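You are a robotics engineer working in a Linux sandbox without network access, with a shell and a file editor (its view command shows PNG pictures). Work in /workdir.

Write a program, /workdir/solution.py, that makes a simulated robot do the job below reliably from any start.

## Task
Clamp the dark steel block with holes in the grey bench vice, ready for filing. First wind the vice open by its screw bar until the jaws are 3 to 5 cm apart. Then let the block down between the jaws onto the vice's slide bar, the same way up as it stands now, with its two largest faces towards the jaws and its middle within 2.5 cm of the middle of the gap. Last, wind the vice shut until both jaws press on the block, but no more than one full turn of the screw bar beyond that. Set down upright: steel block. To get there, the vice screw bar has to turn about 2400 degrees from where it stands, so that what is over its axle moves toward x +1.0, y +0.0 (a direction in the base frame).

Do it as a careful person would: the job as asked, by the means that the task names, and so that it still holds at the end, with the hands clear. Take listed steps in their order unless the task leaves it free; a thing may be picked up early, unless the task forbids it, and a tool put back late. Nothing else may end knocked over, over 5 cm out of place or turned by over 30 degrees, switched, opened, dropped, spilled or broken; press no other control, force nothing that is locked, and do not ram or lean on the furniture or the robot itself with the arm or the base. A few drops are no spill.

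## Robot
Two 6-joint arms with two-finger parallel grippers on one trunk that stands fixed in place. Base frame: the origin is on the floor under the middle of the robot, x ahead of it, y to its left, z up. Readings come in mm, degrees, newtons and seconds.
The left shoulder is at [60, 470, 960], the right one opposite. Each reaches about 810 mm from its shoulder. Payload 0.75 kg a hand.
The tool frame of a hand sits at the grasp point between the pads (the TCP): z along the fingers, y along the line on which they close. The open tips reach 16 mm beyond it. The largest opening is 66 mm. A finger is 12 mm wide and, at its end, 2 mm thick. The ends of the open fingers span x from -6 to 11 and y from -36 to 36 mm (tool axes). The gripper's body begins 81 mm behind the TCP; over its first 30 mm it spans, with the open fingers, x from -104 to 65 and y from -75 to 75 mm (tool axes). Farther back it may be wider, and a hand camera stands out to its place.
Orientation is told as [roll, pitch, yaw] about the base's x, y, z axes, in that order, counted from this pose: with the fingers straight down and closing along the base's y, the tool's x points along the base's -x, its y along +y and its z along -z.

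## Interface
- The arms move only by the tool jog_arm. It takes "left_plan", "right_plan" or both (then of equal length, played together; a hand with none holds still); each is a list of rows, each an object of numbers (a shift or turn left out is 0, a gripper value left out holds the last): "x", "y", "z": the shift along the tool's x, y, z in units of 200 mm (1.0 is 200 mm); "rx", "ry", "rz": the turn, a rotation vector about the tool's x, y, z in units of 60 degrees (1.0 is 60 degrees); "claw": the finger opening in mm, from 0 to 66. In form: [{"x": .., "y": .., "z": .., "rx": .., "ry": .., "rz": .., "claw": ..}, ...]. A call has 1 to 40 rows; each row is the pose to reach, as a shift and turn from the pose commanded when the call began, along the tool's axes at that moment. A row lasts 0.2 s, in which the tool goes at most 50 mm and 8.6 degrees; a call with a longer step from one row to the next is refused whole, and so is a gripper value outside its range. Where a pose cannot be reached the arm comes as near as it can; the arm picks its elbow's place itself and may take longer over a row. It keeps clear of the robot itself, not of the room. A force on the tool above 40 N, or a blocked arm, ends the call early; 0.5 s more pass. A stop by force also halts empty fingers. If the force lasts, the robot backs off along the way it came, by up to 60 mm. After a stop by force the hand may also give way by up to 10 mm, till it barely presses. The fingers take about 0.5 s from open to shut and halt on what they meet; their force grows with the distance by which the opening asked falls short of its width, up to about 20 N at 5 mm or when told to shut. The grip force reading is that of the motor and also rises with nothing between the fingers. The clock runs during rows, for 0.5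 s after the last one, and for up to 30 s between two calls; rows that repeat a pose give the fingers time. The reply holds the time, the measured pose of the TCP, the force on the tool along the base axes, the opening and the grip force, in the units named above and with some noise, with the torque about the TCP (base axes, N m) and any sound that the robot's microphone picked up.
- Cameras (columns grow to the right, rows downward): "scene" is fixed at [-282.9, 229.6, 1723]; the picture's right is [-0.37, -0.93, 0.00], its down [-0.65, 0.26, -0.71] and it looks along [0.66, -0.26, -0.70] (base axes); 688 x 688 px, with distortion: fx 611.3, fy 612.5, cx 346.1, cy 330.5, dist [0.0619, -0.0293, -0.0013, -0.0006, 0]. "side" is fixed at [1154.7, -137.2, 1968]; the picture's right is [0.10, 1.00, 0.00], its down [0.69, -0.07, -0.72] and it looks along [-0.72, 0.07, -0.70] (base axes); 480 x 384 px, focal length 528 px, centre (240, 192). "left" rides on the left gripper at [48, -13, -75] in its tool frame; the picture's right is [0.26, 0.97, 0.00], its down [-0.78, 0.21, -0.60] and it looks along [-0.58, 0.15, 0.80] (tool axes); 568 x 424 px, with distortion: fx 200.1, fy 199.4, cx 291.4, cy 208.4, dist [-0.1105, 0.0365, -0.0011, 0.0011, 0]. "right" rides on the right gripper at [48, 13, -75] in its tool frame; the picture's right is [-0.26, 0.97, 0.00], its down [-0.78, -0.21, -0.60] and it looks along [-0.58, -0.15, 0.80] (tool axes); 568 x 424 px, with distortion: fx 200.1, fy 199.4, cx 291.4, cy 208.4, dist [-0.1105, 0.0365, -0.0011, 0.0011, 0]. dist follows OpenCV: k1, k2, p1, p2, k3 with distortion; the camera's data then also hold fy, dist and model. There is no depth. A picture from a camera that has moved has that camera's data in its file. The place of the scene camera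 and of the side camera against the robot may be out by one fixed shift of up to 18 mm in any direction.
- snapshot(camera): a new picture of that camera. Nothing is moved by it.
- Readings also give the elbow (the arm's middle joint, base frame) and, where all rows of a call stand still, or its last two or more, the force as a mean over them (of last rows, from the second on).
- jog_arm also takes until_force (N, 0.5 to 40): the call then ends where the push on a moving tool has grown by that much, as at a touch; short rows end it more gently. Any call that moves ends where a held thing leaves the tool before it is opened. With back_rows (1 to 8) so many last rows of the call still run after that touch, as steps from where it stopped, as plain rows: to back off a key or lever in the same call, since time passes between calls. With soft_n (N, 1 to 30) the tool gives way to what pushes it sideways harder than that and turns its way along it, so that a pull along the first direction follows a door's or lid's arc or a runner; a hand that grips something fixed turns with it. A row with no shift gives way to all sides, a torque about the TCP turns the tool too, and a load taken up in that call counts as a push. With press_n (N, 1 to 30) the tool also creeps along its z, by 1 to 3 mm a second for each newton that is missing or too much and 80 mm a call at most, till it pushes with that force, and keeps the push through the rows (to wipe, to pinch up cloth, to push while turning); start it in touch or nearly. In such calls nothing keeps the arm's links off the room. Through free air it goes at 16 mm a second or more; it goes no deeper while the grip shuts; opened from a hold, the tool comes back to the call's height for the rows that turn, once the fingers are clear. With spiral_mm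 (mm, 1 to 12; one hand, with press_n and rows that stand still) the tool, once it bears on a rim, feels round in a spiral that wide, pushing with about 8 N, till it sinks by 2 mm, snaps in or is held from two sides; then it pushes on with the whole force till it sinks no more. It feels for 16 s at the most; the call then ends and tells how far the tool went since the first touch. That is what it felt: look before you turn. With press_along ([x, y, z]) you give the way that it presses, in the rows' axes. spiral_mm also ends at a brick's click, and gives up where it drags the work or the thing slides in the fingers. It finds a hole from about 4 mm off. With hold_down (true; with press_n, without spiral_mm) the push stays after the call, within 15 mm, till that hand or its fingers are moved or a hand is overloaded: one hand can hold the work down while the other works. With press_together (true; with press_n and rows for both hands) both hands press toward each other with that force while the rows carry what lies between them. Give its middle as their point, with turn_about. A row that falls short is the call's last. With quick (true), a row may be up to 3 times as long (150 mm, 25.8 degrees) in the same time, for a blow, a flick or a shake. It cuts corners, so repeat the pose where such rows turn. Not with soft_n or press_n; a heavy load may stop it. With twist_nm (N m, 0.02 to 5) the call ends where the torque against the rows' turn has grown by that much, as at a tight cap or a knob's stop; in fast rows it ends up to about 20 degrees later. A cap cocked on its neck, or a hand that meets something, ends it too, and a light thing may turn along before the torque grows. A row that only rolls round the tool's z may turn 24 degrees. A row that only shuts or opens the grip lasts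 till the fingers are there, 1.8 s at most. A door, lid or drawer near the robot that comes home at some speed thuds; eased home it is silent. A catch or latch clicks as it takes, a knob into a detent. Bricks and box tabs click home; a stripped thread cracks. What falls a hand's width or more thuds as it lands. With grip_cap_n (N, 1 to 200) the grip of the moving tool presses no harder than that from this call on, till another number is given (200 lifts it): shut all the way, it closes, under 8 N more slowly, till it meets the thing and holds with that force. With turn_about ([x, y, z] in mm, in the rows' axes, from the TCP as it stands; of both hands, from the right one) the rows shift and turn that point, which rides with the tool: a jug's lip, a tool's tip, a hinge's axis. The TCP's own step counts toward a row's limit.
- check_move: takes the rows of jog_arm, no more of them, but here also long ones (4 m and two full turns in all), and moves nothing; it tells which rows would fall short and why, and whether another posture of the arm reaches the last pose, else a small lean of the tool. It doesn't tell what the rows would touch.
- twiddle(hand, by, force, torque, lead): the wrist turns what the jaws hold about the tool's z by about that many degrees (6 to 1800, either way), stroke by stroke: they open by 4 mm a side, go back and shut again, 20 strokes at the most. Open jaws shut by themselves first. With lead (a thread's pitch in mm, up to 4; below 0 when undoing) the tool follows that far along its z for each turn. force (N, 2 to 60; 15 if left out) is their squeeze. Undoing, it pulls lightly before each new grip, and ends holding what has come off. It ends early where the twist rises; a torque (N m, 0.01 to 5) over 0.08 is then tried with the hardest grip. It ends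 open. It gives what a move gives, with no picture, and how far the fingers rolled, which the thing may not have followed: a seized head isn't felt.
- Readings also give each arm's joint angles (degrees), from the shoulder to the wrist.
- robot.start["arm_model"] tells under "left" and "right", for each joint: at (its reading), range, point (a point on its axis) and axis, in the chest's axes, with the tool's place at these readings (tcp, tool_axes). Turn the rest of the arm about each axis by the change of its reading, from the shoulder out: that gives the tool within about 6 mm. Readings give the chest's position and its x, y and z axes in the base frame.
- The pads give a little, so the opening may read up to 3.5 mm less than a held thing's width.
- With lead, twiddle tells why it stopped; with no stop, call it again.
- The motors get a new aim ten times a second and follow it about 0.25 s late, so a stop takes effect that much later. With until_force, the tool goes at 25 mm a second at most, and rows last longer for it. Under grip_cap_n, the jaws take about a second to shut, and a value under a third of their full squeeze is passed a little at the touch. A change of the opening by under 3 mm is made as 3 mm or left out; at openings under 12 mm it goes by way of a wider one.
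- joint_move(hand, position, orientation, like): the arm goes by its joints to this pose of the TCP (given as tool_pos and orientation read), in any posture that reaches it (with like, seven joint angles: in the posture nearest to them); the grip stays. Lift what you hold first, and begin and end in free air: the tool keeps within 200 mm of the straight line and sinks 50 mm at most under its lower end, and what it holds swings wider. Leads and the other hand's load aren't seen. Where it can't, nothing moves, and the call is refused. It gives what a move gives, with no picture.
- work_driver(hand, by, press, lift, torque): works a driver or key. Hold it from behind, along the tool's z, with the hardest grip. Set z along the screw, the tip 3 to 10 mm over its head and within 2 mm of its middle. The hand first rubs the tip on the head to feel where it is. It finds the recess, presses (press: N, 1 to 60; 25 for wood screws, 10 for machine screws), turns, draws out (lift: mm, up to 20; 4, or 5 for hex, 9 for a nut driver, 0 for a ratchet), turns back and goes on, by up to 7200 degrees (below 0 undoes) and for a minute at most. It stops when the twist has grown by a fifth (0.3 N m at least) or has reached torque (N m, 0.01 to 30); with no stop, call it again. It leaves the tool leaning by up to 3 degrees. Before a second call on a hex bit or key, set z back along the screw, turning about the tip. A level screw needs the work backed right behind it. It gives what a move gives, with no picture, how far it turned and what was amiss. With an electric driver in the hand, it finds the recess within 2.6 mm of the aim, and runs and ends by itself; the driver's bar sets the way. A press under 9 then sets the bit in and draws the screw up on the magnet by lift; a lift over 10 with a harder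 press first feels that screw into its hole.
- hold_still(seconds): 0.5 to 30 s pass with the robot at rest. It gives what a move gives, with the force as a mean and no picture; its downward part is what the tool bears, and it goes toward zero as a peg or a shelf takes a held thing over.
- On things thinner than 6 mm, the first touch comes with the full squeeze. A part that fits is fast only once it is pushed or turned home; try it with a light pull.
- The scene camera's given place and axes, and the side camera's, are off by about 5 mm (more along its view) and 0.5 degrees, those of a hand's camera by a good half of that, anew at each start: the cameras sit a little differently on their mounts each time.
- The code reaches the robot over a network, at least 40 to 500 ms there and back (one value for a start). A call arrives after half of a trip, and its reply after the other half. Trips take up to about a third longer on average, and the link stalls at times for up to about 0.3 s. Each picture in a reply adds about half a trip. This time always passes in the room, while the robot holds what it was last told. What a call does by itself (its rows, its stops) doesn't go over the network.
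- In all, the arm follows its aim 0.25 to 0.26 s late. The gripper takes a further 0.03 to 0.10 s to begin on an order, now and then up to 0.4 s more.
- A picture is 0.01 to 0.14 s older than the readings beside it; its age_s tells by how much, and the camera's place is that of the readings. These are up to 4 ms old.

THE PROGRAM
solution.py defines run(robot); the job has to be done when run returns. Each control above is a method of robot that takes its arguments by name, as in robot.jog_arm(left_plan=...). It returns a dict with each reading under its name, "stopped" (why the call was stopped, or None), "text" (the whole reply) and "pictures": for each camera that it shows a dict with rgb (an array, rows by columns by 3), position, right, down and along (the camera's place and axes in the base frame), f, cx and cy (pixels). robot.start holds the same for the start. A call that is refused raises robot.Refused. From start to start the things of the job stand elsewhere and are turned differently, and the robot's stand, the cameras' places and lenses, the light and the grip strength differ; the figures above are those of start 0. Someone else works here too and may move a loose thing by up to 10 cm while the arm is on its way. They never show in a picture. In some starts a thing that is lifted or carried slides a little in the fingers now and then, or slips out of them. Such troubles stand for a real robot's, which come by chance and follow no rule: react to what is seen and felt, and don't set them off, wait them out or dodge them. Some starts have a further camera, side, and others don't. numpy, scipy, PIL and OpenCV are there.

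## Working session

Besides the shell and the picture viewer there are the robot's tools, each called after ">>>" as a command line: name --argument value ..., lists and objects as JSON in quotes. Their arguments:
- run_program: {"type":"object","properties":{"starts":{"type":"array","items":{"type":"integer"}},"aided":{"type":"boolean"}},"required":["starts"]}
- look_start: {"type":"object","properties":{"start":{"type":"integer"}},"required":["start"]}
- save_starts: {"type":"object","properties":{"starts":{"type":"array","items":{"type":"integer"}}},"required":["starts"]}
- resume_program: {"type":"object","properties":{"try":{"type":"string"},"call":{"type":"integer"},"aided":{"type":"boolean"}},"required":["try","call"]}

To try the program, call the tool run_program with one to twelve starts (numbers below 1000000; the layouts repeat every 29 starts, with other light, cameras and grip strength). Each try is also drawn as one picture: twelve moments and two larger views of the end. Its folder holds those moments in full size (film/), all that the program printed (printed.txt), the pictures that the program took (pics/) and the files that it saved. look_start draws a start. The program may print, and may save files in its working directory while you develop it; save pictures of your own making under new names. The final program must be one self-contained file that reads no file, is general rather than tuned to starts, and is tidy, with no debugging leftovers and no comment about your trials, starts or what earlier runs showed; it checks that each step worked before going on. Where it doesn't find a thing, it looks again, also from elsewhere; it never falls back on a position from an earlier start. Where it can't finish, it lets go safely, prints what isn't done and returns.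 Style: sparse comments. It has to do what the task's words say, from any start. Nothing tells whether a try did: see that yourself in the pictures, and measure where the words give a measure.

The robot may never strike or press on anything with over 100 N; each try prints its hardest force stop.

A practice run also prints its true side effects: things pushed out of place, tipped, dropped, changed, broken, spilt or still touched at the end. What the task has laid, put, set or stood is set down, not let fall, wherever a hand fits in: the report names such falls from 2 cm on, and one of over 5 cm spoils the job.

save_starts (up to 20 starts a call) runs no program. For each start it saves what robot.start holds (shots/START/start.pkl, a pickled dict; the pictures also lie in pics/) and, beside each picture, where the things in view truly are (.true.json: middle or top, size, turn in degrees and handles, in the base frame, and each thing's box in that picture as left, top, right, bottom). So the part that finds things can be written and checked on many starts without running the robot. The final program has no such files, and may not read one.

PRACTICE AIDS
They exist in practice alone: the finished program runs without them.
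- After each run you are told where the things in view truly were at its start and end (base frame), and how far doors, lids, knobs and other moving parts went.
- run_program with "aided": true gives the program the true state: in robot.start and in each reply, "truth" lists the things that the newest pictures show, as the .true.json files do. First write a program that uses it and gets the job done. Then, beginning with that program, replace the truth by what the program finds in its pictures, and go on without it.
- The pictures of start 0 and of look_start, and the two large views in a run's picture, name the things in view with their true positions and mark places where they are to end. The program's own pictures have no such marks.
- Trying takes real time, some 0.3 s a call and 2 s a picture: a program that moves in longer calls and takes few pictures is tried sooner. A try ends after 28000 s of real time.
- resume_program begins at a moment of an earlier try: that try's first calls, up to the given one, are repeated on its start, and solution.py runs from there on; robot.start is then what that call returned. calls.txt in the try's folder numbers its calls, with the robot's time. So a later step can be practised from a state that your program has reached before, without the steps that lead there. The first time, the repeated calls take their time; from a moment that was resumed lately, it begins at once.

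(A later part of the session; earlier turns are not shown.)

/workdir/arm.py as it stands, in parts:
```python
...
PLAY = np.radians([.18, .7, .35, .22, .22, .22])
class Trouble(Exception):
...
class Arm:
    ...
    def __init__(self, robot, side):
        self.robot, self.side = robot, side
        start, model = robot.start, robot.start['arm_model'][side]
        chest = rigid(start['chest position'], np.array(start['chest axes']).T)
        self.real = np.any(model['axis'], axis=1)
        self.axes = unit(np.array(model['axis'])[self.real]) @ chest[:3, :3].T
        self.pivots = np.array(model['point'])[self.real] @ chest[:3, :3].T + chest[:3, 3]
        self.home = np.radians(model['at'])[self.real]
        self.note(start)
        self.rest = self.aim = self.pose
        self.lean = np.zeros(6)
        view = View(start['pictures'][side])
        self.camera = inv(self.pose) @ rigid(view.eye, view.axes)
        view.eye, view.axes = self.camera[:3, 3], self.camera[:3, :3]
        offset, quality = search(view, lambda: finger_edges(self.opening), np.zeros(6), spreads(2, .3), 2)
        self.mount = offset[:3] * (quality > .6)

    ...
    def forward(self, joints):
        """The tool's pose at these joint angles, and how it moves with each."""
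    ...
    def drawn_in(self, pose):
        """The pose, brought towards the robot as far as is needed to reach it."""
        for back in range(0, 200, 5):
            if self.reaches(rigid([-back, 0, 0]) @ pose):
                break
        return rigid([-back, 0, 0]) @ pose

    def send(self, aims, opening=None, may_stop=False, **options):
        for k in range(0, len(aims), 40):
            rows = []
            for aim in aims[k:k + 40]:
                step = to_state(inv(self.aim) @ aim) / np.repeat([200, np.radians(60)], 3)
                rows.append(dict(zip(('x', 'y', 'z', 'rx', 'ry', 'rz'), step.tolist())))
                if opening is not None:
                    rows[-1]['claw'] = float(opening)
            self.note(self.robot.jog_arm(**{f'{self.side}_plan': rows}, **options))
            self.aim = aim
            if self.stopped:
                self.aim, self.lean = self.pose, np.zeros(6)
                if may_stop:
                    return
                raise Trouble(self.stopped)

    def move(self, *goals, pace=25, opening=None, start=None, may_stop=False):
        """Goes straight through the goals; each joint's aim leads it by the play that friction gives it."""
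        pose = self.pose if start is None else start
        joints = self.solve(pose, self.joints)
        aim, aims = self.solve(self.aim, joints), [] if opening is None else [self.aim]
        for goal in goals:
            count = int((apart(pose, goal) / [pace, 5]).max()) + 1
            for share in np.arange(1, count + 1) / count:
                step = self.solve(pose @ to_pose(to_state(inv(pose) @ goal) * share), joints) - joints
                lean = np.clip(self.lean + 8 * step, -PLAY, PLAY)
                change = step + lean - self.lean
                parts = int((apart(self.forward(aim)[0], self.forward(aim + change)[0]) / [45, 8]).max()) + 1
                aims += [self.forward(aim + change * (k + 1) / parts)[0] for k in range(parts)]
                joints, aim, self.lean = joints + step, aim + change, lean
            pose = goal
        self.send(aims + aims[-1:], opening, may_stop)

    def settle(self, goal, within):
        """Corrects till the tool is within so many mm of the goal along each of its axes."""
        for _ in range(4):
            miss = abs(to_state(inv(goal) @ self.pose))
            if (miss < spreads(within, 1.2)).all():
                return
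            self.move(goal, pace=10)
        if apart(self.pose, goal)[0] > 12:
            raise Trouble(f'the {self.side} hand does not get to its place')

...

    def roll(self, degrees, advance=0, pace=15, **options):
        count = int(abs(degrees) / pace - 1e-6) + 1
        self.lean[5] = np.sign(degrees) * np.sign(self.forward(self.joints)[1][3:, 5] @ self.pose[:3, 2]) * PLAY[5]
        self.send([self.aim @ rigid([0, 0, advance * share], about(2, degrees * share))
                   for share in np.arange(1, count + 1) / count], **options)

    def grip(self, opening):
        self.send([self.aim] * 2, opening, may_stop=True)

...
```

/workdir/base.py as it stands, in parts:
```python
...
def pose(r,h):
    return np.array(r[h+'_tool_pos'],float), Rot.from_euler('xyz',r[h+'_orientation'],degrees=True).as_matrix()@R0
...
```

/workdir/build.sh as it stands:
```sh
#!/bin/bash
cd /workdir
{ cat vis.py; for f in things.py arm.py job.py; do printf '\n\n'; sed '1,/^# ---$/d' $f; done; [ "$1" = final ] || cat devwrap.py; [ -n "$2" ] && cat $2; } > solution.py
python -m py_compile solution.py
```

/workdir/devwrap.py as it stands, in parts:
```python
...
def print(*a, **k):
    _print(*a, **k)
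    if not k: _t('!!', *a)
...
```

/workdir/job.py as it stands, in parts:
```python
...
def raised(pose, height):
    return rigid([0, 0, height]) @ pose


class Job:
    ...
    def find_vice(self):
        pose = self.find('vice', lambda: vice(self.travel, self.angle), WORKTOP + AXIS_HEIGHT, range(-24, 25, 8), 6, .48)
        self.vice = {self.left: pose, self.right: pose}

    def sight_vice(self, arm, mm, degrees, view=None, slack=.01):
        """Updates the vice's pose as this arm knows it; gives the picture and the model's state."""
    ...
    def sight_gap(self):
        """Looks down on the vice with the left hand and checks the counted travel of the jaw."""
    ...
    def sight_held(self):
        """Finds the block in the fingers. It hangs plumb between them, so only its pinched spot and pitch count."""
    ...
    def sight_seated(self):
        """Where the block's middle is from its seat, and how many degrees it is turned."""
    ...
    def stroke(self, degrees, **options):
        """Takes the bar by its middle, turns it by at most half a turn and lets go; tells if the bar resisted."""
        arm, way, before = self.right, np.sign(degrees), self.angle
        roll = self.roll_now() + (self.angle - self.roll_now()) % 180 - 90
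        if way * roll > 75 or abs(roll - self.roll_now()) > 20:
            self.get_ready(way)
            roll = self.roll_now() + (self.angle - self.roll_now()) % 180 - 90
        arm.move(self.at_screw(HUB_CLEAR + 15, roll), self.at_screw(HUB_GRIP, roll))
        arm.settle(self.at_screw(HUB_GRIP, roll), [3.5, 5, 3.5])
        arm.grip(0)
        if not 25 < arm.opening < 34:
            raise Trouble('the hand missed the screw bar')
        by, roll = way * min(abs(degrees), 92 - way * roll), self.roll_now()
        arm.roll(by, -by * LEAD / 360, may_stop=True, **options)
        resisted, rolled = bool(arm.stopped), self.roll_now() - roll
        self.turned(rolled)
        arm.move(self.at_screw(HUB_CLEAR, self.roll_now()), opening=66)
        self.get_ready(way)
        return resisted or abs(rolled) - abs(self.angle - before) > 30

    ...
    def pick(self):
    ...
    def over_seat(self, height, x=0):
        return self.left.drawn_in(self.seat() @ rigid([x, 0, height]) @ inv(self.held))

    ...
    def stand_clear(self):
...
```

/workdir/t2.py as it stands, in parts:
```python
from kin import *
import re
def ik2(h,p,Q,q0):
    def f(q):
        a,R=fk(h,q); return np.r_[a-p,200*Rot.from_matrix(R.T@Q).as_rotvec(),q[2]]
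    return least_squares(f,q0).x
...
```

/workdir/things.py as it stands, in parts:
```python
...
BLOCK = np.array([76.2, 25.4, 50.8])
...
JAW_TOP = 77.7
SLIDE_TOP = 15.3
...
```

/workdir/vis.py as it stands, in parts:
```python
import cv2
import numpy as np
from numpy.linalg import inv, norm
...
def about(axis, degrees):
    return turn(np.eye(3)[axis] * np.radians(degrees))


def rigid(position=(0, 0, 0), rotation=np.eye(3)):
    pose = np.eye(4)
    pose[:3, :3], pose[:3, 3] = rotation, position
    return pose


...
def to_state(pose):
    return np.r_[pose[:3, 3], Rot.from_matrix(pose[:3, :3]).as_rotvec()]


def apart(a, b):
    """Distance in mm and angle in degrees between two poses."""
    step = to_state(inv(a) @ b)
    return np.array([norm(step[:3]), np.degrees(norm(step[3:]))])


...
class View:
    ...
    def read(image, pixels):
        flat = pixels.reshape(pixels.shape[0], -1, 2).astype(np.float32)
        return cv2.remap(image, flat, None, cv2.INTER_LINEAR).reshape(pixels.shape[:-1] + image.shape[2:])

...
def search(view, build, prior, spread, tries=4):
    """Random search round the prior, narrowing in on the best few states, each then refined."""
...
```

```bash
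cd /workdir; python - <<'E'
s=open('arm.py').read()
old=s[s.index("    def send("):s.index("    def move(")]
new='''    def send(self, aims, opening=None, may_stop=False, **options):
        shortfalls = 0
        while aims:
            rows = []
            for aim in aims[:40]:
                step = to_state(inv(self.aim) @ aim) / np.repeat([200, np.radians(60)], 3)
                rows.append(dict(zip(('x', 'y', 'z', 'rx', 'ry', 'rz'), step.tolist())))
                if opening is not None:
                    rows[-1]['claw'] = float(opening)
            reply = self.robot.jog_arm(**{f'{self.side}_plan': rows}, **options)
            self.note(reply)
            if self.stopped:
                self.aim, self.lean = self.pose, np.zeros(6)
                if may_stop:
                    return
                raise Trouble(self.stopped)
            short = re.search(r'out of reach\\D*(\\d+)', reply['text'])
            done = int(short[1]) if short else len(rows)
            self.aim, aims, shortfalls = aims[done - 1], aims[done:], shortfalls + bool(short)
            if shortfalls > 2:
                raise Trouble(f'the {self.side} arm falls short of its next place')

'''
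s=s.replace(old,new)
s=s.replace("""        self.send(aims + aims[-1:], opening, may_stop)
""","""        self.send(aims + aims[-1:], opening, may_stop)
        if not may_stop and apart(self.pose, pose)[0] > 25:
            raise Trouble(f'the {self.side} hand did not get to its place')
""")
s=s.replace("""        if apart(self.pose, goal)[0] > 12:
            raise Trouble(f'the {self.side} hand does not get to its place')""","""        if apart(self.pose, goal)[0] > 12:
            raise Trouble(f'the {self.side} hand is held off its place')""")
old=s[s.index("    def roll("):s.index("    def grip(")]
new='''    def roll(self, degrees, advance=0, pace=15, **options):
        count = int(abs(degrees) / pace) + 1
        self.lean[5] = np.sign(degrees * self.forward(self.joints)[1][3:, 5] @ self.pose[:3, 2]) * PLAY[5]
        aims = [self.aim @ rigid([0, 0, advance * k / count], about(2, degrees * k / count)) for k in range(1, count + 1)]
        for part in [aims] if abs(degrees) < 179.5 else [aims[:count // 2], aims[count // 2:]]:
            self.send(part, **options)

'''
s=s.replace(old,new)
open('arm.py','w').write(s)
s=open('vis.py').read()
s=s.replace("import cv2\n","import re\n\nimport cv2\n",1)
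open('vis.py','w').write(s)
s=open('job.py').read()
s=s.replace("min(abs(degrees), 92 - way * roll)","min(abs(degrees), 100 - way * roll, 179)")
open('job.py','w').write(s)
E
cat > x2.py <<'E'
FINGER_DEPTH = 30
PINCH = np.array([0, 0, BLOCK[2] / 2 - FINGER_DEPTH])
def _run(robot):
    job = Job(robot); job.find_vice(); job.sight_gap(); job.travel = 46; arm = job.left
    _sb = Job.sight_block
    def sb(self, *a):
        self.travel = 0
        try: return _sb(self, *a)
        finally: self.travel = 46
    Job.sight_block = sb
    for k in range(3):
        try:
            job.pick(); break
        except Trouble as e:
            print('pick trouble', e); job.stand_clear()
    out = []
    def note(tag):
        job.sight_held(); b = inv(job.held) @ [5, 0, 14, 1]
        out.append(f'{tag}:{b[0]:.0f},{25.4 - b[2]:.1f},{np.degrees(np.arcsin(job.held[2, 0])):.0f}')
    try:
        note('lift'); p = arm.pose
        for tag, d in (('up', (-40, 0, 100)), ('side', (-60, -100, 100)), ('back', (-40, 0, 100)), ('side', (-60, -100, 100)), ('back', (-40, 0, 100)), ('down', (0, 0, 20)), ('up', (-40, 0, 100))):
            arm.move(rigid(d) @ p); note(tag)
        robot.hold_still(seconds=10); note('wait')
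        arm.move(rigid((0, 0, 10)) @ p); note('down')
    except Trouble as e:
        out.append(str(e))
    print(arm.squeeze, ' '.join(out))
    job.stand_clear()
E
./build.sh dev x2.py
```

```text
(no output)
```

>>> run_program --starts '[2,1,3,4,5,6,8,9,10,11,12,13]' --aided true

```text
start 2: the program ran to its end; ended at 106 s after 39 calls; force stops 0; side effects: none; picture: runs/009_start2/film.png
truly, at the start (base frame, mm): vice screw bar middle [400.0, -27.0, 926.0], turned to -0.0 degrees (shut 0.0, open 200.0); steel setup block middle [437.0, 361.0, 905.0], turned 0.0 degrees; vice jaw middle [400.0, 48.0, 950.0], slid to -0.0 (shut 0.0, open 80.0)
truly, at the end (base frame, mm): vice screw bar middle [400.0, -27.0, 926.0], turned to -0.0 degrees (shut 0.0, open 200.0); steel setup block middle [437.0, 361.0, 905.0], turned 0.0 degrees; vice jaw middle [400.0, 48.0, 950.0], slid to -0.0 (shut 0.0, open 80.0); wood scrap middle [563.0, 507.0, 893.0], turned -120.0 degrees; scrap tin middle [580.0, 498.0, 910.0], turned -90.0 degrees; wood scrap middle [597.0, 508.0, 893.0], turned 120.0 degrees; drill chuck middle [820.0, 348.0, 1227.0], turned to 0.0 degrees (shut 0.0, open 360.0); drill quill middle [820.0, 348.0, 1296.0], slid to -0.0 (shut 0.0, open 54.0)
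truly, parts that move: vice screw bar turns from 0 (shut) to 200 (open) degrees: -0 at the start, -0 to -0 on the way, -0 at the end; vice jaw slides from 0 (shut) to 80 (open) mm: -0 at the start, -0 to -0 on the way, -0 at the end; drill chuck turns from 0 (shut) to 360 (open) degrees: 0 at the start, 0 to 0 on the way, 0 at the end; left machine bench drawer slides from 0 (shut) to 425 (open) mm: 0 at the start, 0 to 0 on the way, 0 at the end; drill quill slides from 0 (shut) to 54 (open) mm: -0 at the start, -0 to -0 on the way, -0 at the end
31.7 lift:-0,29.7,14 up:-0,29.7,14 side:-0,29.7,14 back:-0,29.7,14 side:-0,27.0,13 back:-0,26.9,13 down:-0,27.0,13 up:-0,27.0,13 wait:-0,26.8,13 down:-0,26.9,13
real 290 cpu 51

start 1: the program ran to its end; ended at 98 s after 38 calls; force stops 0; side effects: none; picture: runs/009_start1/film.png
truly, at the start (base frame, mm): vice screw bar middle [400.0, 23.0, 926.0], turned to -0.0 degrees (shut 0.0, open 200.0); steel setup block middle [465.0, 436.0, 905.0], turned 0.0 degrees; vice jaw middle [400.0, 98.0, 950.0], slid to -0.0 (shut 0.0, open 80.0)
truly, at the end (base frame, mm): vice screw bar middle [400.0, 23.0, 926.0], turned to -0.0 degrees (shut 0.0, open 200.0); steel setup block middle [465.0, 433.0, 905.0], turned 0.0 degrees; vice jaw middle [400.0, 98.0, 950.0], slid to -0.0 (shut 0.0, open 80.0); scrap tin middle [580.0, 548.0, 910.0], turned -90.0 degrees; wood scrap middle [563.0, 557.0, 893.0], turned -120.0 degrees; drill chuck middle [820.0, 398.0, 1227.0], turned to 0.0 degrees (shut 0.0, open 360.0); drill quill middle [820.0, 398.0, 1296.0], slid to -0.0 (shut 0.0, open 54.0); drill press switch middle [820.0, 325.0, 1320.0], turned to -25.0 degrees (shut -25.0, open 25.0)
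truly, parts that move: vice screw bar turns from 0 (shut) to 200 (open) degrees: -0 at the start, -0 to -0 on the way, -0 at the end; vice jaw slides from 0 (shut) to 80 (open) mm: -0 at the start, -0 to -0 on the way, -0 at the end; drill chuck turns from 0 (shut) to 360 (open) degrees: 0 at the start, 0 to 0 on the way, 0 at the end; drill quill slides from 0 (shut) to 54 (open) mm: -0 at the start, -0 to -0 on the way, -0 at the end; drill press switch turns from -25 (shut) to 25 (open) degrees: -25 at the start, -25 to -25 on the way, -25 at the end; left machine bench drawer slides from 0 (shut) to 425 (open) mm: 0 at the start, 0 to 0 on the way, 0 at the end
31.1 lift:-0,30.9,0 up:0,31.2,1 side:1,31.6,1 back:-0,31.1,1 side:0,31.4,1 back:0,31.5,1 down:-0,31.2,1 up:-0,31.0,1 wait:-0,31.0,1 down:-0,31.1,1
real 286 cpu 47

start 3: the program ran to its end; ended at 99 s after 38 calls; force stops 0; side effects: none; picture: runs/009_start3/film.png
truly, at the start (base frame, mm): vice screw bar middle [350.0, 73.0, 926.0], turned to -0.0 degrees (shut 0.0, open 200.0); steel setup block middle [388.0, 395.0, 905.0], turned 0.0 degrees; vice jaw middle [350.0, 148.0, 950.0], slid to -0.0 (shut 0.0, open 80.0); scrap tin middle [530.0, 598.0, 910.0], turned -90.0 degrees; wood scrap middle [547.0, 608.0, 893.0], turned 120.0 degrees
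truly, at the end (base frame, mm): vice screw bar middle [350.0, 73.0, 926.0], turned to -0.0 degrees (shut 0.0, open 200.0); steel setup block middle [388.0, 393.0, 905.0], turned -1.0 degrees; vice jaw middle [350.0, 148.0, 950.0], slid to -0.0 (shut 0.0, open 80.0); scrap tin middle [530.0, 598.0, 910.0], turned -90.0 degrees; wood scrap middle [547.0, 608.0, 893.0], turned 120.0 degrees; drill chuck middle [770.0, 448.0, 1227.0], turned to 0.0 degrees (shut 0.0, open 360.0); drill quill middle [770.0, 448.0, 1296.0], slid to -0.0 (shut 0.0, open 54.0); drill press switch middle [770.0, 375.0, 1320.0], turned to -25.0 degrees (shut -25.0, open 25.0)
truly, parts that move: vice screw bar turns from 0 (shut) to 200 (open) degrees: -0 at the start, -0 to -0 on the way, -0 at the end; vice jaw slides from 0 (shut) to 80 (open) mm: -0 at the start, -0 to -0 on the way, -0 at the end; drill chuck turns from 0 (shut) to 360 (open) degrees: 0 at the start, 0 to 0 on the way, 0 at the end; drill quill slides from 0 (shut) to 54 (open) mm: -0 at the start, -0 to -0 on the way, -0 at the end; drill press switch turns from -25 (shut) to 25 (open) degrees: -25 at the start, -25 to -25 on the way, -25 at the end; left machine bench drawer slides from 0 (shut) to 425 (open) mm: 0 at the start, 0 to 0 on the way, 0 at the end
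32.8 lift:-1,30.4,1 up:-1,30.6,1 side:-0,30.9,1 back:-1,30.5,1 side:-2,29.5,-0 back:-2,30.1,-0 down:-1,30.4,1 up:-1,30.8,1 wait:-2,30.1,-0 down:-1,30.4,1
real 275 cpu 45

start 4: the program ran to its end; ended at 100 s after 43 calls; force stops 0; side effects: none; picture: runs/009_start4/film.png
truly, at the start (base frame, mm): vice screw bar middle [450.0, 23.0, 926.0], turned to -0.0 degrees (shut 0.0, open 200.0); steel setup block middle [516.0, 327.0, 905.0], turned 0.0 degrees; vice jaw middle [450.0, 98.0, 950.0], slid to -0.0 (shut 0.0, open 80.0)
truly, at the end (base frame, mm): vice screw bar middle [450.0, 23.0, 926.0], turned to -0.0 degrees (shut 0.0, open 200.0); steel setup block middle [527.0, 325.0, 905.0], turned 0.0 degrees; vice jaw middle [450.0, 98.0, 950.0], slid to -0.0 (shut 0.0, open 80.0); scrap tin middle [630.0, 548.0, 910.0], turned -90.0 degrees
truly, parts that move: vice screw bar turns from 0 (shut) to 200 (open) degrees: -0 at the start, -0 to -0 on the way, -0 at the end; vice jaw slides from 0 (shut) to 80 (open) mm: -0 at the start, -0 to -0 on the way, -0 at the end; drill chuck turns from 0 (shut) to 360 (open) degrees: 0 at the start, 0 to 0 on the way, 0 at the end; left machine bench drawer slides from 0 (shut) to 425 (open) mm: 0 at the start, 0 to 0 on the way, 0 at the end
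20.0 lift:-1,28.9,8 up:-1,28.8,8 side:-1,28.8,8 back:-1,28.8,8 side:-1,24.9,8 back:-1,24.8,8 down:-1,24.9,8 up:-1,24.8,8 wait:-1,24.9,8 down:-1,24.9,8
real 287 cpu 47

start 5: the program ran to its end; ended at 108 s after 38 calls; force stops 0; side effects: none; picture: runs/009_start5/film.png
truly, at the start (base frame, mm): vice screw bar middle [400.0, 23.0, 926.0], turned to -0.0 degrees (shut 0.0, open 200.0); steel setup block middle [416.0, 333.0, 905.0], turned 0.0 degrees; vice jaw middle [400.0, 98.0, 950.0], slid to -0.0 (shut 0.0, open 80.0)
truly, at the end (base frame, mm): vice screw bar middle [400.0, 23.0, 926.0], turned to -0.0 degrees (shut 0.0, open 200.0); steel setup block middle [417.0, 333.0, 905.0], turned 0.0 degrees; vice jaw middle [400.0, 98.0, 950.0], slid to -0.0 (shut 0.0, open 80.0); wood scrap middle [581.0, 529.0, 893.0], turned 0.0 degrees; scrap tin middle [580.0, 548.0, 910.0], turned -90.0 degrees; wood scrap middle [563.0, 557.0, 893.0], turned -120.0 degrees; wood scrap middle [597.0, 558.0, 893.0], turned 120.0 degrees
truly, parts that move: vice screw bar turns from 0 (shut) to 200 (open) degrees: -0 at the start, -0 to -0 on the way, -0 at the end; vice jaw slides from 0 (shut) to 80 (open) mm: -0 at the start, -0 to -0 on the way, -0 at the end; left machine bench drawer slides from 0 (shut) to 425 (open) mm: 0 at the start, 0 to 0 on the way, 0 at the end
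33.4 lift:0,30.1,0 up:0,30.1,0 side:0,30.4,0 back:0,30.2,0 side:-0,26.9,-1 back:0,21.6,-2 down:0,21.5,-2 up:0,15.9,-4 wait:0,16.0,-4 down:0,15.9,-4
real 294 cpu 47

start 6: the program ran to its end; ended at 92 s after 39 calls; force stops 0; side effects: none; picture: runs/009_start6/film.png
truly, at the start (base frame, mm): vice screw bar middle [400.0, 73.0, 926.0], turned to -0.0 degrees (shut 0.0, open 200.0); steel setup block middle [419.0, 373.0, 905.0], turned 0.0 degrees; vice jaw middle [400.0, 148.0, 950.0], slid to -0.0 (shut 0.0, open 80.0)
truly, at the end (base frame, mm): vice screw bar middle [400.0, 73.0, 926.0], turned to -0.0 degrees (shut 0.0, open 200.0); steel setup block middle [419.0, 372.0, 905.0], turned 0.0 degrees; vice jaw middle [400.0, 148.0, 950.0], slid to -0.0 (shut 0.0, open 80.0); wood scrap middle [581.0, 579.0, 893.0], turned 0.0 degrees; scrap tin middle [580.0, 598.0, 910.0], turned -90.0 degrees; wood scrap middle [563.0, 607.0, 893.0], turned -120.0 degrees; wood scrap middle [597.0, 608.0, 893.0], turned 120.0 degrees
truly, parts that move: vice screw bar turns from 0 (shut) to 200 (open) degrees: -0 at the start, -0 to -0 on the way, -0 at the end; vice jaw slides from 0 (shut) to 80 (open) mm: -0 at the start, -0 to -0 on the way, -0 at the end; drill chuck turns from 0 (shut) to 360 (open) degrees: 0 at the start, 0 to 0 on the way, 0 at the end; left machine bench drawer slides from 0 (shut) to 425 (open) mm: 0 at the start, 0 to 0 on the way, 0 at the end
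33.2 lift:-0,30.7,0 up:-0,30.9,0 side:-1,30.9,-0 back:-0,30.8,0 side:-0,30.8,0 back:-0,30.8,0 down:-0,30.8,0 up:-0,30.8,0 wait:-0,30.9,0 down:-0,30.8,0
real 267 cpu 44

start 8: the program ran to its end; ended at 111 s after 41 calls; force stops 0; side effects: none; picture: runs/009_start8/film.png
truly, at the start (base frame, mm): vice screw bar middle [400.0, 23.0, 926.0], turned to -0.0 degrees (shut 0.0, open 200.0); steel setup block middle [424.0, 445.0, 905.0], turned 0.0 degrees; vice jaw middle [400.0, 98.0, 950.0], slid to -0.0 (shut 0.0, open 80.0); wood scrap middle [563.0, 557.0, 893.0], turned -120.0 degrees; scrap tin middle [580.0, 548.0, 910.0], turned -90.0 degrees
truly, at the end (base frame, mm): vice screw bar middle [400.0, 23.0, 926.0], turned to -0.0 degrees (shut 0.0, open 200.0); steel setup block middle [427.0, 447.0, 905.0], turned 0.0 degrees; vice jaw middle [400.0, 98.0, 950.0], slid to -0.0 (shut 0.0, open 80.0); wood scrap middle [563.0, 557.0, 893.0], turned -120.0 degrees; scrap tin middle [580.0, 548.0, 910.0], turned -90.0 degrees; drill chuck middle [820.0, 398.0, 1227.0], turned to 0.0 degrees (shut 0.0, open 360.0); drill quill middle [820.0, 398.0, 1296.0], slid to -0.0 (shut 0.0, open 54.0)
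truly, parts that move: vice screw bar turns from 0 (shut) to 200 (open) degrees: -0 at the start, -0 to -0 on the way, -0 at the end; vice jaw slides from 0 (shut) to 80 (open) mm: -0 at the start, -0 to -0 on the way, -0 at the end; drill chuck turns from 0 (shut) to 360 (open) degrees: 0 at the start, 0 to 0 on the way, 0 at the end; left machine bench drawer slides from 0 (shut) to 425 (open) mm: 0 at the start, 0 to 0 on the way, 0 at the end; drill quill slides from 0 (shut) to 54 (open) mm: -0 at the start, -0 to -0 on the way, -0 at the end
25.5 lift:1,31.6,1 up:1,31.6,1 side:2,32.2,1 back:2,32.1,1 side:2,32.2,1 back:2,32.1,1 down:1,31.7,1 up:1,31.2,0 wait:2,32.1,1 down:1,31.6,1
real 291 cpu 50

start 9: the program ran to its end; ended at 105 s after 40 calls; force stops 0; side effects: none; picture: runs/009_start9/film.png
truly, at the start (base frame, mm): vice screw bar middle [400.0, 73.0, 926.0], turned to -0.0 degrees (shut 0.0, open 200.0); steel setup block middle [457.0, 340.0, 905.0], turned 0.0 degrees; vice jaw middle [400.0, 148.0, 950.0], slid to -0.0 (shut 0.0, open 80.0)
truly, at the end (base frame, mm): vice screw bar middle [400.0, 73.0, 926.0], turned to -0.0 degrees (shut 0.0, open 200.0); steel setup block middle [457.0, 338.0, 905.0], turned 0.0 degrees; vice jaw middle [400.0, 148.0, 950.0], slid to -0.0 (shut 0.0, open 80.0); scrap tin middle [580.0, 598.0, 910.0], turned -90.0 degrees
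truly, parts that move: vice screw bar turns from 0 (shut) to 200 (open) degrees: -0 at the start, -0 to -0 on the way, -0 at the end; vice jaw slides from 0 (shut) to 80 (open) mm: -0 at the start, -0 to -0 on the way, -0 at the end; drill chuck turns from 0 (shut) to 360 (open) degrees: 0 at the start, 0 to 0 on the way, 0 at the end; left machine bench drawer slides from 0 (shut) to 425 (open) mm: 0 at the start, 0 to 0 on the way, 0 at the end
32.7 lift:-1,30.5,-0 up:-1,30.6,0 side:-2,30.4,-0 back:-2,30.3,-0 side:-2,30.4,-0 back:-2,30.4,-0 down:-2,30.4,-0 up:-2,30.5,-0 wait:-2,30.3,-0 down:-2,30.4,-0
real 294 cpu 53

start 10: the program ran to its end; ended at 99 s after 39 calls; force stops 0; side effects: none; picture: runs/009_start10/film.png
truly, at the start (base frame, mm): vice screw bar middle [350.0, 23.0, 926.0], turned to -0.0 degrees (shut 0.0, open 200.0); steel setup block middle [407.0, 405.0, 905.0], turned 0.0 degrees; vice jaw middle [350.0, 98.0, 950.0], slid to -0.0 (shut 0.0, open 80.0); wood scrap middle [513.0, 557.0, 893.0], turned -120.0 degrees; scrap tin middle [530.0, 548.0, 910.0], turned -90.0 degrees; wood scrap middle [547.0, 558.0, 893.0], turned 120.0 degrees
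truly, at the end (base frame, mm): vice screw bar middle [350.0, 23.0, 926.0], turned to -0.0 degrees (shut 0.0, open 200.0); steel setup block middle [409.0, 405.0, 905.0], turned 0.0 degrees; vice jaw middle [350.0, 98.0, 950.0], slid to -0.0 (shut 0.0, open 80.0); scrap tin middle [530.0, 548.0, 910.0], turned -90.0 degrees; wood scrap middle [513.0, 557.0, 893.0], turned -120.0 degrees; wood scrap middle [547.0, 558.0, 893.0], turned 120.0 degrees; drill chuck middle [770.0, 398.0, 1227.0], turned to 0.0 degrees (shut 0.0, open 360.0); drill quill middle [770.0, 398.0, 1296.0], slid to -0.0 (shut 0.0, open 54.0); drill press switch middle [770.0, 325.0, 1320.0], turned to -25.0 degrees (shut -25.0, open 25.0)
truly, parts that move: vice screw bar turns from 0 (shut) to 200 (open) degrees: -0 at the start, -0 to -0 on the way, -0 at the end; vice jaw slides from 0 (shut) to 80 (open) mm: -0 at the start, -0 to -0 on the way, -0 at the end; drill chuck turns from 0 (shut) to 360 (open) degrees: 0 at the start, 0 to 0 on the way, 0 at the end; drill quill slides from 0 (shut) to 54 (open) mm: -0 at the start, -0 to -0 on the way, -0 at the end; drill press switch turns from -25 (shut) to 25 (open) degrees: -25 at the start, -25 to -25 on the way, -25 at the end; left machine bench drawer slides from 0 (shut) to 425 (open) mm: 0 at the start, 0 to 0 on the way, 0 at the end
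33.0 lift:-0,30.3,0 up:-0,30.4,1 side:-0,30.5,1 back:-0,30.4,1 side:-0,30.5,0 back:-0,30.4,1 down:-0,30.4,0 up:-0,30.4,1 wait:-0,30.5,1 down:-0,30.3,0
real 278 cpu 44

start 11: the program ran to its end; ended at 92 s after 37 calls; force stops 0; side effects: none; picture: runs/009_start11/film.png
truly, at the start (base frame, mm): vice screw bar middle [400.0, -27.0, 926.0], turned to -0.0 degrees (shut 0.0, open 200.0); steel setup block middle [437.0, 363.0, 905.0], turned 0.0 degrees; vice jaw middle [400.0, 48.0, 950.0], slid to -0.0 (shut 0.0, open 80.0)
truly, at the end (base frame, mm): vice screw bar middle [400.0, -27.0, 926.0], turned to -0.0 degrees (shut 0.0, open 200.0); steel setup block middle [437.0, 362.0, 905.0], turned -1.0 degrees; vice jaw middle [400.0, 48.0, 950.0], slid to -0.0 (shut 0.0, open 80.0); wood scrap middle [581.0, 479.0, 893.0], turned 0.0 degrees; wood scrap middle [563.0, 507.0, 893.0], turned -120.0 degrees; scrap tin middle [580.0, 498.0, 910.0], turned -90.0 degrees; drill chuck middle [820.0, 348.0, 1227.0], turned to 0.0 degrees (shut 0.0, open 360.0)
truly, parts that move: vice screw bar turns from 0 (shut) to 200 (open) degrees: -0 at the start, -0 to -0 on the way, -0 at the end; vice jaw slides from 0 (shut) to 80 (open) mm: -0 at the start, -0 to -0 on the way, -0 at the end; drill chuck turns from 0 (shut) to 360 (open) degrees: 0 at the start, 0 to 0 on the way, 0 at the end; left machine bench drawer slides from 0 (shut) to 425 (open) mm: 0 at the start, 0 to 0 on the way, 0 at the end
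25.9 lift:-2,24.3,12 up:-2,24.1,12 side:-2,24.2,12 back:-2,24.0,12 side:-2,24.3,12 back:-2,24.0,12 down:-2,24.2,12 up:-2,24.0,12 wait:-2,24.0,12 down:-2,17.5,11
real 271 cpu 45

start 12: the program ran to its end; ended at 114 s after 37 calls; force stops 0; side effects: none; picture: runs/009_start12/film.png
truly, at the start (base frame, mm): vice screw bar middle [400.0, 23.0, 926.0], turned to -0.0 degrees (shut 0.0, open 200.0); steel setup block middle [448.0, 301.0, 905.0], turned 0.0 degrees; vice jaw middle [400.0, 98.0, 950.0], slid to -0.0 (shut 0.0, open 80.0)
truly, at the end (base frame, mm): vice screw bar middle [400.0, 23.0, 926.0], turned to -0.0 degrees (shut 0.0, open 200.0); steel setup block middle [448.0, 302.0, 905.0], turned -1.0 degrees; vice jaw middle [400.0, 98.0, 950.0], slid to -0.0 (shut 0.0, open 80.0); scrap tin middle [580.0, 548.0, 910.0], turned -90.0 degrees; drill chuck middle [820.0, 398.0, 1227.0], turned to 0.0 degrees (shut 0.0, open 360.0); drill quill middle [820.0, 398.0, 1296.0], slid to -0.0 (shut 0.0, open 54.0)
truly, parts that move: vice screw bar turns from 0 (shut) to 200 (open) degrees: -0 at the start, -0 to -0 on the way, -0 at the end; vice jaw slides from 0 (shut) to 80 (open) mm: -0 at the start, -0 to -0 on the way, -0 at the end; drill chuck turns from 0 (shut) to 360 (open) degrees: 0 at the start, 0 to 0 on the way, 0 at the end; drill quill slides from 0 (shut) to 54 (open) mm: -0 at the start, -0 to -0 on the way, -0 at the end; left machine bench drawer slides from 0 (shut) to 425 (open) mm: 0 at the start, 0 to 0 on the way, 0 at the end
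33.6 lift:1,30.0,0 up:1,30.0,0 side:1,30.1,0 back:1,30.0,0 side:1,30.0,-0 back:1,30.0,0 down:1,29.9,0 up:1,30.0,0 wait:1,29.9,0 down:1,29.9,0
real 288 cpu 50

start 13: the program ran to its end; ended at 107 s after 39 calls; force stops 0; side effects: none; picture: runs/009_start13/film.png
truly, at the start (base frame, mm): vice screw bar middle [400.0, -27.0, 926.0], turned to -0.0 degrees (shut 0.0, open 200.0); steel setup block middle [479.0, 320.0, 905.0], turned 0.0 degrees; vice jaw middle [400.0, 48.0, 950.0], slid to -0.0 (shut 0.0, open 80.0); scrap tin middle [580.0, 498.0, 910.0], turned -90.0 degrees
truly, at the end (base frame, mm): vice screw bar middle [400.0, -27.0, 926.0], turned to -0.0 degrees (shut 0.0, open 200.0); steel setup block middle [482.0, 320.0, 905.0], turned 0.0 degrees; vice jaw middle [400.0, 48.0, 950.0], slid to -0.0 (shut 0.0, open 80.0); scrap tin middle [580.0, 498.0, 910.0], turned -90.0 degrees; drill press switch middle [820.0, 275.0, 1320.0], turned to -25.0 degrees (shut -25.0, open 25.0)
truly, parts that move: vice screw bar turns from 0 (shut) to 200 (open) degrees: -0 at the start, -0 to -0 on the way, -0 at the end; vice jaw slides from 0 (shut) to 80 (open) mm: -0 at the start, -0 to -0 on the way, -0 at the end; drill chuck turns from 0 (shut) to 360 (open) degrees: 0 at the start, 0 to 0 on the way, 0 at the end; left machine bench drawer slides from 0 (shut) to 425 (open) mm: 0 at the start, 0 to 0 on the way, 0 at the end; drill press switch turns from -25 (shut) to 25 (open) degrees: -25 at the start, -25 to -25 on the way, -25 at the end
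32.8 lift:-0,31.0,10 up:-0,31.0,10 side:-0,32.3,10 back:-0,31.0,10 side:-0,31.1,10 back:-0,31.0,10 down:-0,25.0,8 up:-0,24.5,8 wait:-0,24.7,8 down:-0,25.0,8
real 285 cpu 52
```

```bash
cd /workdir; python - <<'E'
s=open('arm.py').read()
s=s.replace("""        self.note(start)
        self.rest = self.aim = self.pose
        self.lean = np.zeros(6)
""","""        self.rest = chest @ rigid(model['tcp'], np.array(model['tool_axes']).T)
        self.note(start)
        self.aim, self.lean = self.pose, np.zeros(6)
""")
s=s.replace("""    def grip(self, opening):
        self.send([self.aim] * 2, opening, may_stop=True)""","""    def grip(self, opening, force=200):
        self.send([self.aim] * 3, opening, may_stop=True, grip_cap_n=force)""")
open('arm.py','w').write(s)
E
grep -B3 '> pick' runs/007_start16/trace.txt | cut -c1-100; grep -B3 '> pick' runs/007_start7/trace.txt | cut -c1-100; grep -B3 '> pick' runs/007_start2/trace.txt | head -3| cut -c1-100
cat > x3.py <<'E'
FINGER_DEPTH = 28
PINCH = np.array([0, 0, BLOCK[2] / 2 - FINGER_DEPTH])
def _run(robot):
    print(list(robot.start), list(robot.start.get('pictures', {})))
    P = robot.start.setdefault('pictures', {})
    for c in ('left', 'right', 'scene'):
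        if c not in P: P[c] = robot.snapshot(camera=c)['pictures'][c]
    job = Job(robot); job.travel = 46.4; job.angle = 2784.; arm = job.left
    job.find_vice(); job.sight_gap(); job.pick()
    self = job
    high = self.over_seat(92)
    arm.move(arm.drawn_in(raised(arm.pose, high[2, 3] - arm.pose[2, 3])), high)
    self.sight_vice(arm, 8, 2, self.sight_held())
    def low():
        tip = (inv(self.held) @ [5, 0, 14, 1])[2] + SLIDE_TOP + BLOCK[2] / 2
        return max(JAW_TOP - 16.5 + .19 * np.degrees(np.arcsin(self.held[2, 0])) - tip, -2)
    for height in (74, low() + 15, low()):
        arm.move(self.over_seat(height), pace=10)
        arm.settle(self.over_seat(height), [4, 1.5, 3])
        self.sight_vice(arm, 3, 1, self.sight_held())
    for f in (8, 5, 4, 3, 2.5, 2, 1.5, 1):
        arm.grip(0, f)
        r = robot.snapshot(camera='left')
        print(f, arm.opening, arm.squeeze, [(t['centre'], t['tilt'], t['yaw']) for t in r['truth'] if 'block' in t['name']])
    clear, high = raised(arm.pose, 25), self.over_seat(80)
    arm.grip(BLOCK[1] + 4)
    arm.move(clear, high, pace=5)
    self.held = None
    self.sight_seated()
E
./build.sh dev x3.py
```

```text
122 snap left [('vice screw', 2782.2), ('steel setu', ([487.0, 331.0, 905.0], 0.0, 0)), ('vice jaw',
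  fit025 vice q=0.76 at 454.1 35.1 929.0 | -0.6 -1.0 -1.4 | 46.3 2782.5  d 0.7 -2.3 0.3 | -0.1 0.1 -
> load_vice
> pick
203 snap left [('vice screw', 2797.5), ('steel setu', ([463.0, 254.0, 905.0], 0.0, 0)), ('vice jaw',
  fit045 vice q=0.77 at 402.1 102.7 925.1 | 0.9 0.3 3.4 | 46.4 3338.2  d 0.6 0.6 0.0 | 0.1 -0.0 0.1 
> load_vice
> pick
114 snap left [('vice screw', 2782.5), ('steel setu', ([437.0, 361.0, 905.0], 0.0, 0)), ('vice jaw',
  fit025 vice q=0.76 at 394.6 63.4 918.8 | 1.6 3.2 2.9 | 46.5 2782.7  d -0.1 0.6 -1.0 | 0.1 0.1 0.0 
> load_vice
```

```bash
cd /workdir; ls; cat build.sh; cat arm.py; cat x3.py
```

```text
__pycache__
arm.py
ba.py
base.py
build.sh
cal.py
calb.py
calf.py
crop.py
dev.py
devwrap.py
ex1.py
ex2.py
ex3.py
job.py
kin.py
model.py
mont.py
par.json
pics
runs
shots
solution.py
start0
summ.py
t1.out
t1.py
t2.py
t3.py
t4.py
things.py
tri.py
v
vis.py
x1.py
x2.py
x3.py
zoom.py
#!/bin/bash
cd /workdir
{ cat vis.py; for f in things.py arm.py job.py; do printf '\n\n'; sed '1,/^# ---$/d' $f; done; [ "$1" = final ] || cat devwrap.py; [ -n "$2" ] && cat $2; } > solution.py
python -m py_compile solution.py
from things import *
# ---
DOWN = np.diag([-1., 1, -1])
PLAY = np.radians([.18, .7, .35, .22, .22, .22])


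class Trouble(Exception):
    pass


class Arm:
    """One arm with its camera. Poses are those of its readings, and so is all that its camera finds."""

    def __init__(self, robot, side):
        self.robot, self.side = robot, side
        start, model = robot.start, robot.start['arm_model'][side]
        chest = rigid(start['chest position'], np.array(start['chest axes']).T)
        self.real = np.any(model['axis'], axis=1)
        self.axes = unit(np.array(model['axis'])[self.real]) @ chest[:3, :3].T
        self.pivots = np.array(model['point'])[self.real] @ chest[:3, :3].T + chest[:3, 3]
        self.home = np.radians(model['at'])[self.real]
        self.rest = chest @ rigid(model['tcp'], np.array(model['tool_axes']).T)
        self.note(start)
        self.aim, self.lean = self.pose, np.zeros(6)
        view = View(start['pictures'][side])
        self.camera = inv(self.pose) @ rigid(view.eye, view.axes)
        view.eye, view.axes = self.camera[:3, 3], self.camera[:3, :3]
        offset, quality = search(view, lambda: finger_edges(self.opening), np.zeros(6), spreads(2, .3), 2)
        self.mount = offset[:3] * (quality > .6)

    def note(self, reply):
        def read(name):
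            return np.array(reply[f'{self.side}_{name}'], float)
        self.pose = rigid(read('tool_pos'), Rot.from_euler('xyz', read('orientation'), degrees=True).as_matrix() @ DOWN)
        self.joints = np.radians(read('joint angles'))[self.real]
        self.opening, self.squeeze, self.torque = float(read('opening')), float(read('grasp_force')), read('torque')
        self.stopped = reply['stopped']

    def forward(self, joints):
        """The tool's pose at these joint angles, and how it moves with each."""
        chain, axes, pivots = np.eye(4), [], []
        for axis, pivot, rotation in zip(self.axes, self.pivots, turn(self.axes * (joints - self.home)[:, None])):
            axes.append(chain[:3, :3] @ axis)
            pivots.append(chain[:3, :3] @ pivot + chain[:3, 3])
            chain = chain @ rigid(pivot - rotation @ pivot, rotation)
        pose = chain @ self.rest
        return pose, np.c_[np.cross(axes, pose[:3, 3] - pivots), axes].T

    def solve(self, goal, joints):
        for _ in range(40):
            pose, jacobian = self.forward(joints)
            miss = np.r_[goal[:3, 3] - pose[:3, 3], Rot.from_matrix(goal[:3, :3] @ pose[:3, :3].T).as_rotvec()]
            step = np.linalg.lstsq(jacobian, miss, rcond=None)[0]
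            joints = joints + step / max(1, abs(step).max() / .2)
            if abs(step).max() < 1e-5:
                return joints
        raise Trouble(f'the {self.side} arm cannot reach its next place')

    def reaches(self, pose, margin=16):
        shoulder, elbow, wrist = self.pivots[[1, 2, 4]]
        there = (pose @ inv(self.rest) @ np.r_[wrist, 1])[:3]
        return norm(there - shoulder) < norm(elbow - shoulder) + norm(wrist - elbow) - margin

    def drawn_in(self, pose):
        """The pose, brought towards the robot as far as is needed to reach it."""
        for back in range(0, 200, 5):
            if self.reaches(rigid([-back, 0, 0]) @ pose):
                break
        return rigid([-back, 0, 0]) @ pose

    def send(self, aims, opening=None, may_stop=False, **options):
        shortfalls = 0
        while aims:
            rows = []
            for aim in aims[:40]:
                step = to_state(inv(self.aim) @ aim) / np.repeat([200, np.radians(60)], 3)
                rows.append(dict(zip(('x', 'y', 'z', 'rx', 'ry', 'rz'), step.tolist())))
                if opening is not None:
                    rows[-1]['claw'] = float(opening)
            reply = self.robot.jog_arm(**{f'{self.side}_plan': rows}, **options)
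            self.note(reply)
            if self.stopped:
                self.aim, self.lean = self.pose, np.zeros(6)
                if may_stop:
                    return
                raise Trouble(self.stopped)
            short = re.search(r'out of reach\D*(\d+)', reply['text'])
            done = int(short[1]) if short else len(rows)
            self.aim, aims, shortfalls = aims[done - 1], aims[done:], shortfalls + bool(short)
            if shortfalls > 2:
                raise Trouble(f'the {self.side} arm falls short of its next place')

    def move(self, *goals, pace=25, opening=None, start=None, may_stop=False):
        """Goes straight through the goals; each joint's aim leads it by the play that friction gives it."""
        pose = self.pose if start is None else start
        joints = self.solve(pose, self.joints)
        aim, aims = self.solve(self.aim, joints), [] if opening is None else [self.aim]
        for goal in goals:
            count = int((apart(pose, goal) / [pace, 5]).max()) + 1
            for share in np.arange(1, count + 1) / count:
                step = self.solve(pose @ to_pose(to_state(inv(pose) @ goal) * share), joints) - joints
                lean = np.clip(self.lean + 8 * step, -PLAY, PLAY)
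                change = step + lean - self.lean
                parts = int((apart(self.forward(aim)[0], self.forward(aim + change)[0]) / [45, 8]).max()) + 1
                aims += [self.forward(aim + change * (k + 1) / parts)[0] for k in range(parts)]
                joints, aim, self.lean = joints + step, aim + change, lean
            pose = goal
        self.send(aims + aims[-1:], opening, may_stop)
        if not may_stop and apart(self.pose, pose)[0] > 25:
            raise Trouble(f'the {self.side} hand did not get to its place')

    def settle(self, goal, within):
        """Corrects till the tool is within so many mm of the goal along each of its axes."""
        for _ in range(4):
            miss = abs(to_state(inv(goal) @ self.pose))
            if (miss < spreads(within, 1.2)).all():
                return
            self.move(goal, pace=10)
        if apart(self.pose, goal)[0] > 12:
            raise Trouble(f'the {self.side} hand is held off its place')

    def swing(self, goal, like):
        angles = Rot.from_matrix(goal[:3, :3] @ DOWN).as_euler('xyz', degrees=True)
        before = self.joints
        self.note(self.robot.joint_move(hand=self.side, position=goal[:3, 3].tolist(), orientation=angles.tolist(), like=like))
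        self.aim, self.lean = self.pose if self.stopped else goal, np.sign(self.joints - before) * PLAY

    def roll(self, degrees, advance=0, pace=15, **options):
        count = int(abs(degrees) / pace) + 1
        self.lean[5] = np.sign(degrees * self.forward(self.joints)[1][3:, 5] @ self.pose[:3, 2]) * PLAY[5]
        aims = [self.aim @ rigid([0, 0, advance * k / count], about(2, degrees * k / count)) for k in range(1, count + 1)]
        for part in [aims] if abs(degrees) < 179.5 else [aims[:count // 2], aims[count // 2:]]:
            self.send(part, **options)

    def grip(self, opening, force=200):
        self.send([self.aim] * 3, opening, may_stop=True, grip_cap_n=force)

    def look(self):
        view = View(self.robot.snapshot(camera=self.side)['pictures'][self.side])
        self.pose = rigid(view.eye, view.axes) @ inv(self.camera)
        view.eye = view.eye - self.pose[:3, :3] @ self.mount
        view.screens = [s.moved(self.pose[:3, 3], self.pose[:3, :3]) for s in finger_screens(self.opening)]
        return view
FINGER_DEPTH = 28
PINCH = np.array([0, 0, BLOCK[2] / 2 - FINGER_DEPTH])
def _run(robot):
    print(list(robot.start), list(robot.start.get('pictures', {})))
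    P = robot.start.setdefault('pictures', {})
    for c in ('left', 'right', 'scene'):
        if c not in P: P[c] = robot.snapshot(camera=c)['pictures'][c]
    job = Job(robot); job.travel = 46.4; job.angle = 2784.; arm = job.left
    job.find_vice(); job.sight_gap(); job.pick()
    self = job
    high = self.over_seat(92)
    arm.move(arm.drawn_in(raised(arm.pose, high[2, 3] - arm.pose[2, 3])), high)
    self.sight_vice(arm, 8, 2, self.sight_held())
    def low():
        tip = (inv(self.held) @ [5, 0, 14, 1])[2] + SLIDE_TOP + BLOCK[2] / 2
        return max(JAW_TOP - 16.5 + .19 * np.degrees(np.arcsin(self.held[2, 0])) - tip, -2)
    for height in (74, low() + 15, low()):
        arm.move(self.over_seat(height), pace=10)
        arm.settle(self.over_seat(height), [4, 1.5, 3])
        self.sight_vice(arm, 3, 1, self.sight_held())
    for f in (8, 5, 4, 3, 2.5, 2, 1.5, 1):
        arm.grip(0, f)
        r = robot.snapshot(camera='left')
        print(f, arm.opening, arm.squeeze, [(t['centre'], t['tilt'], t['yaw']) for t in r['truth'] if 'block' in t['name']])
    clear, high = raised(arm.pose, 25), self.over_seat(80)
    arm.grip(BLOCK[1] + 4)
    arm.move(clear, high, pace=5)
    self.held = None
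    self.sight_seated()
```

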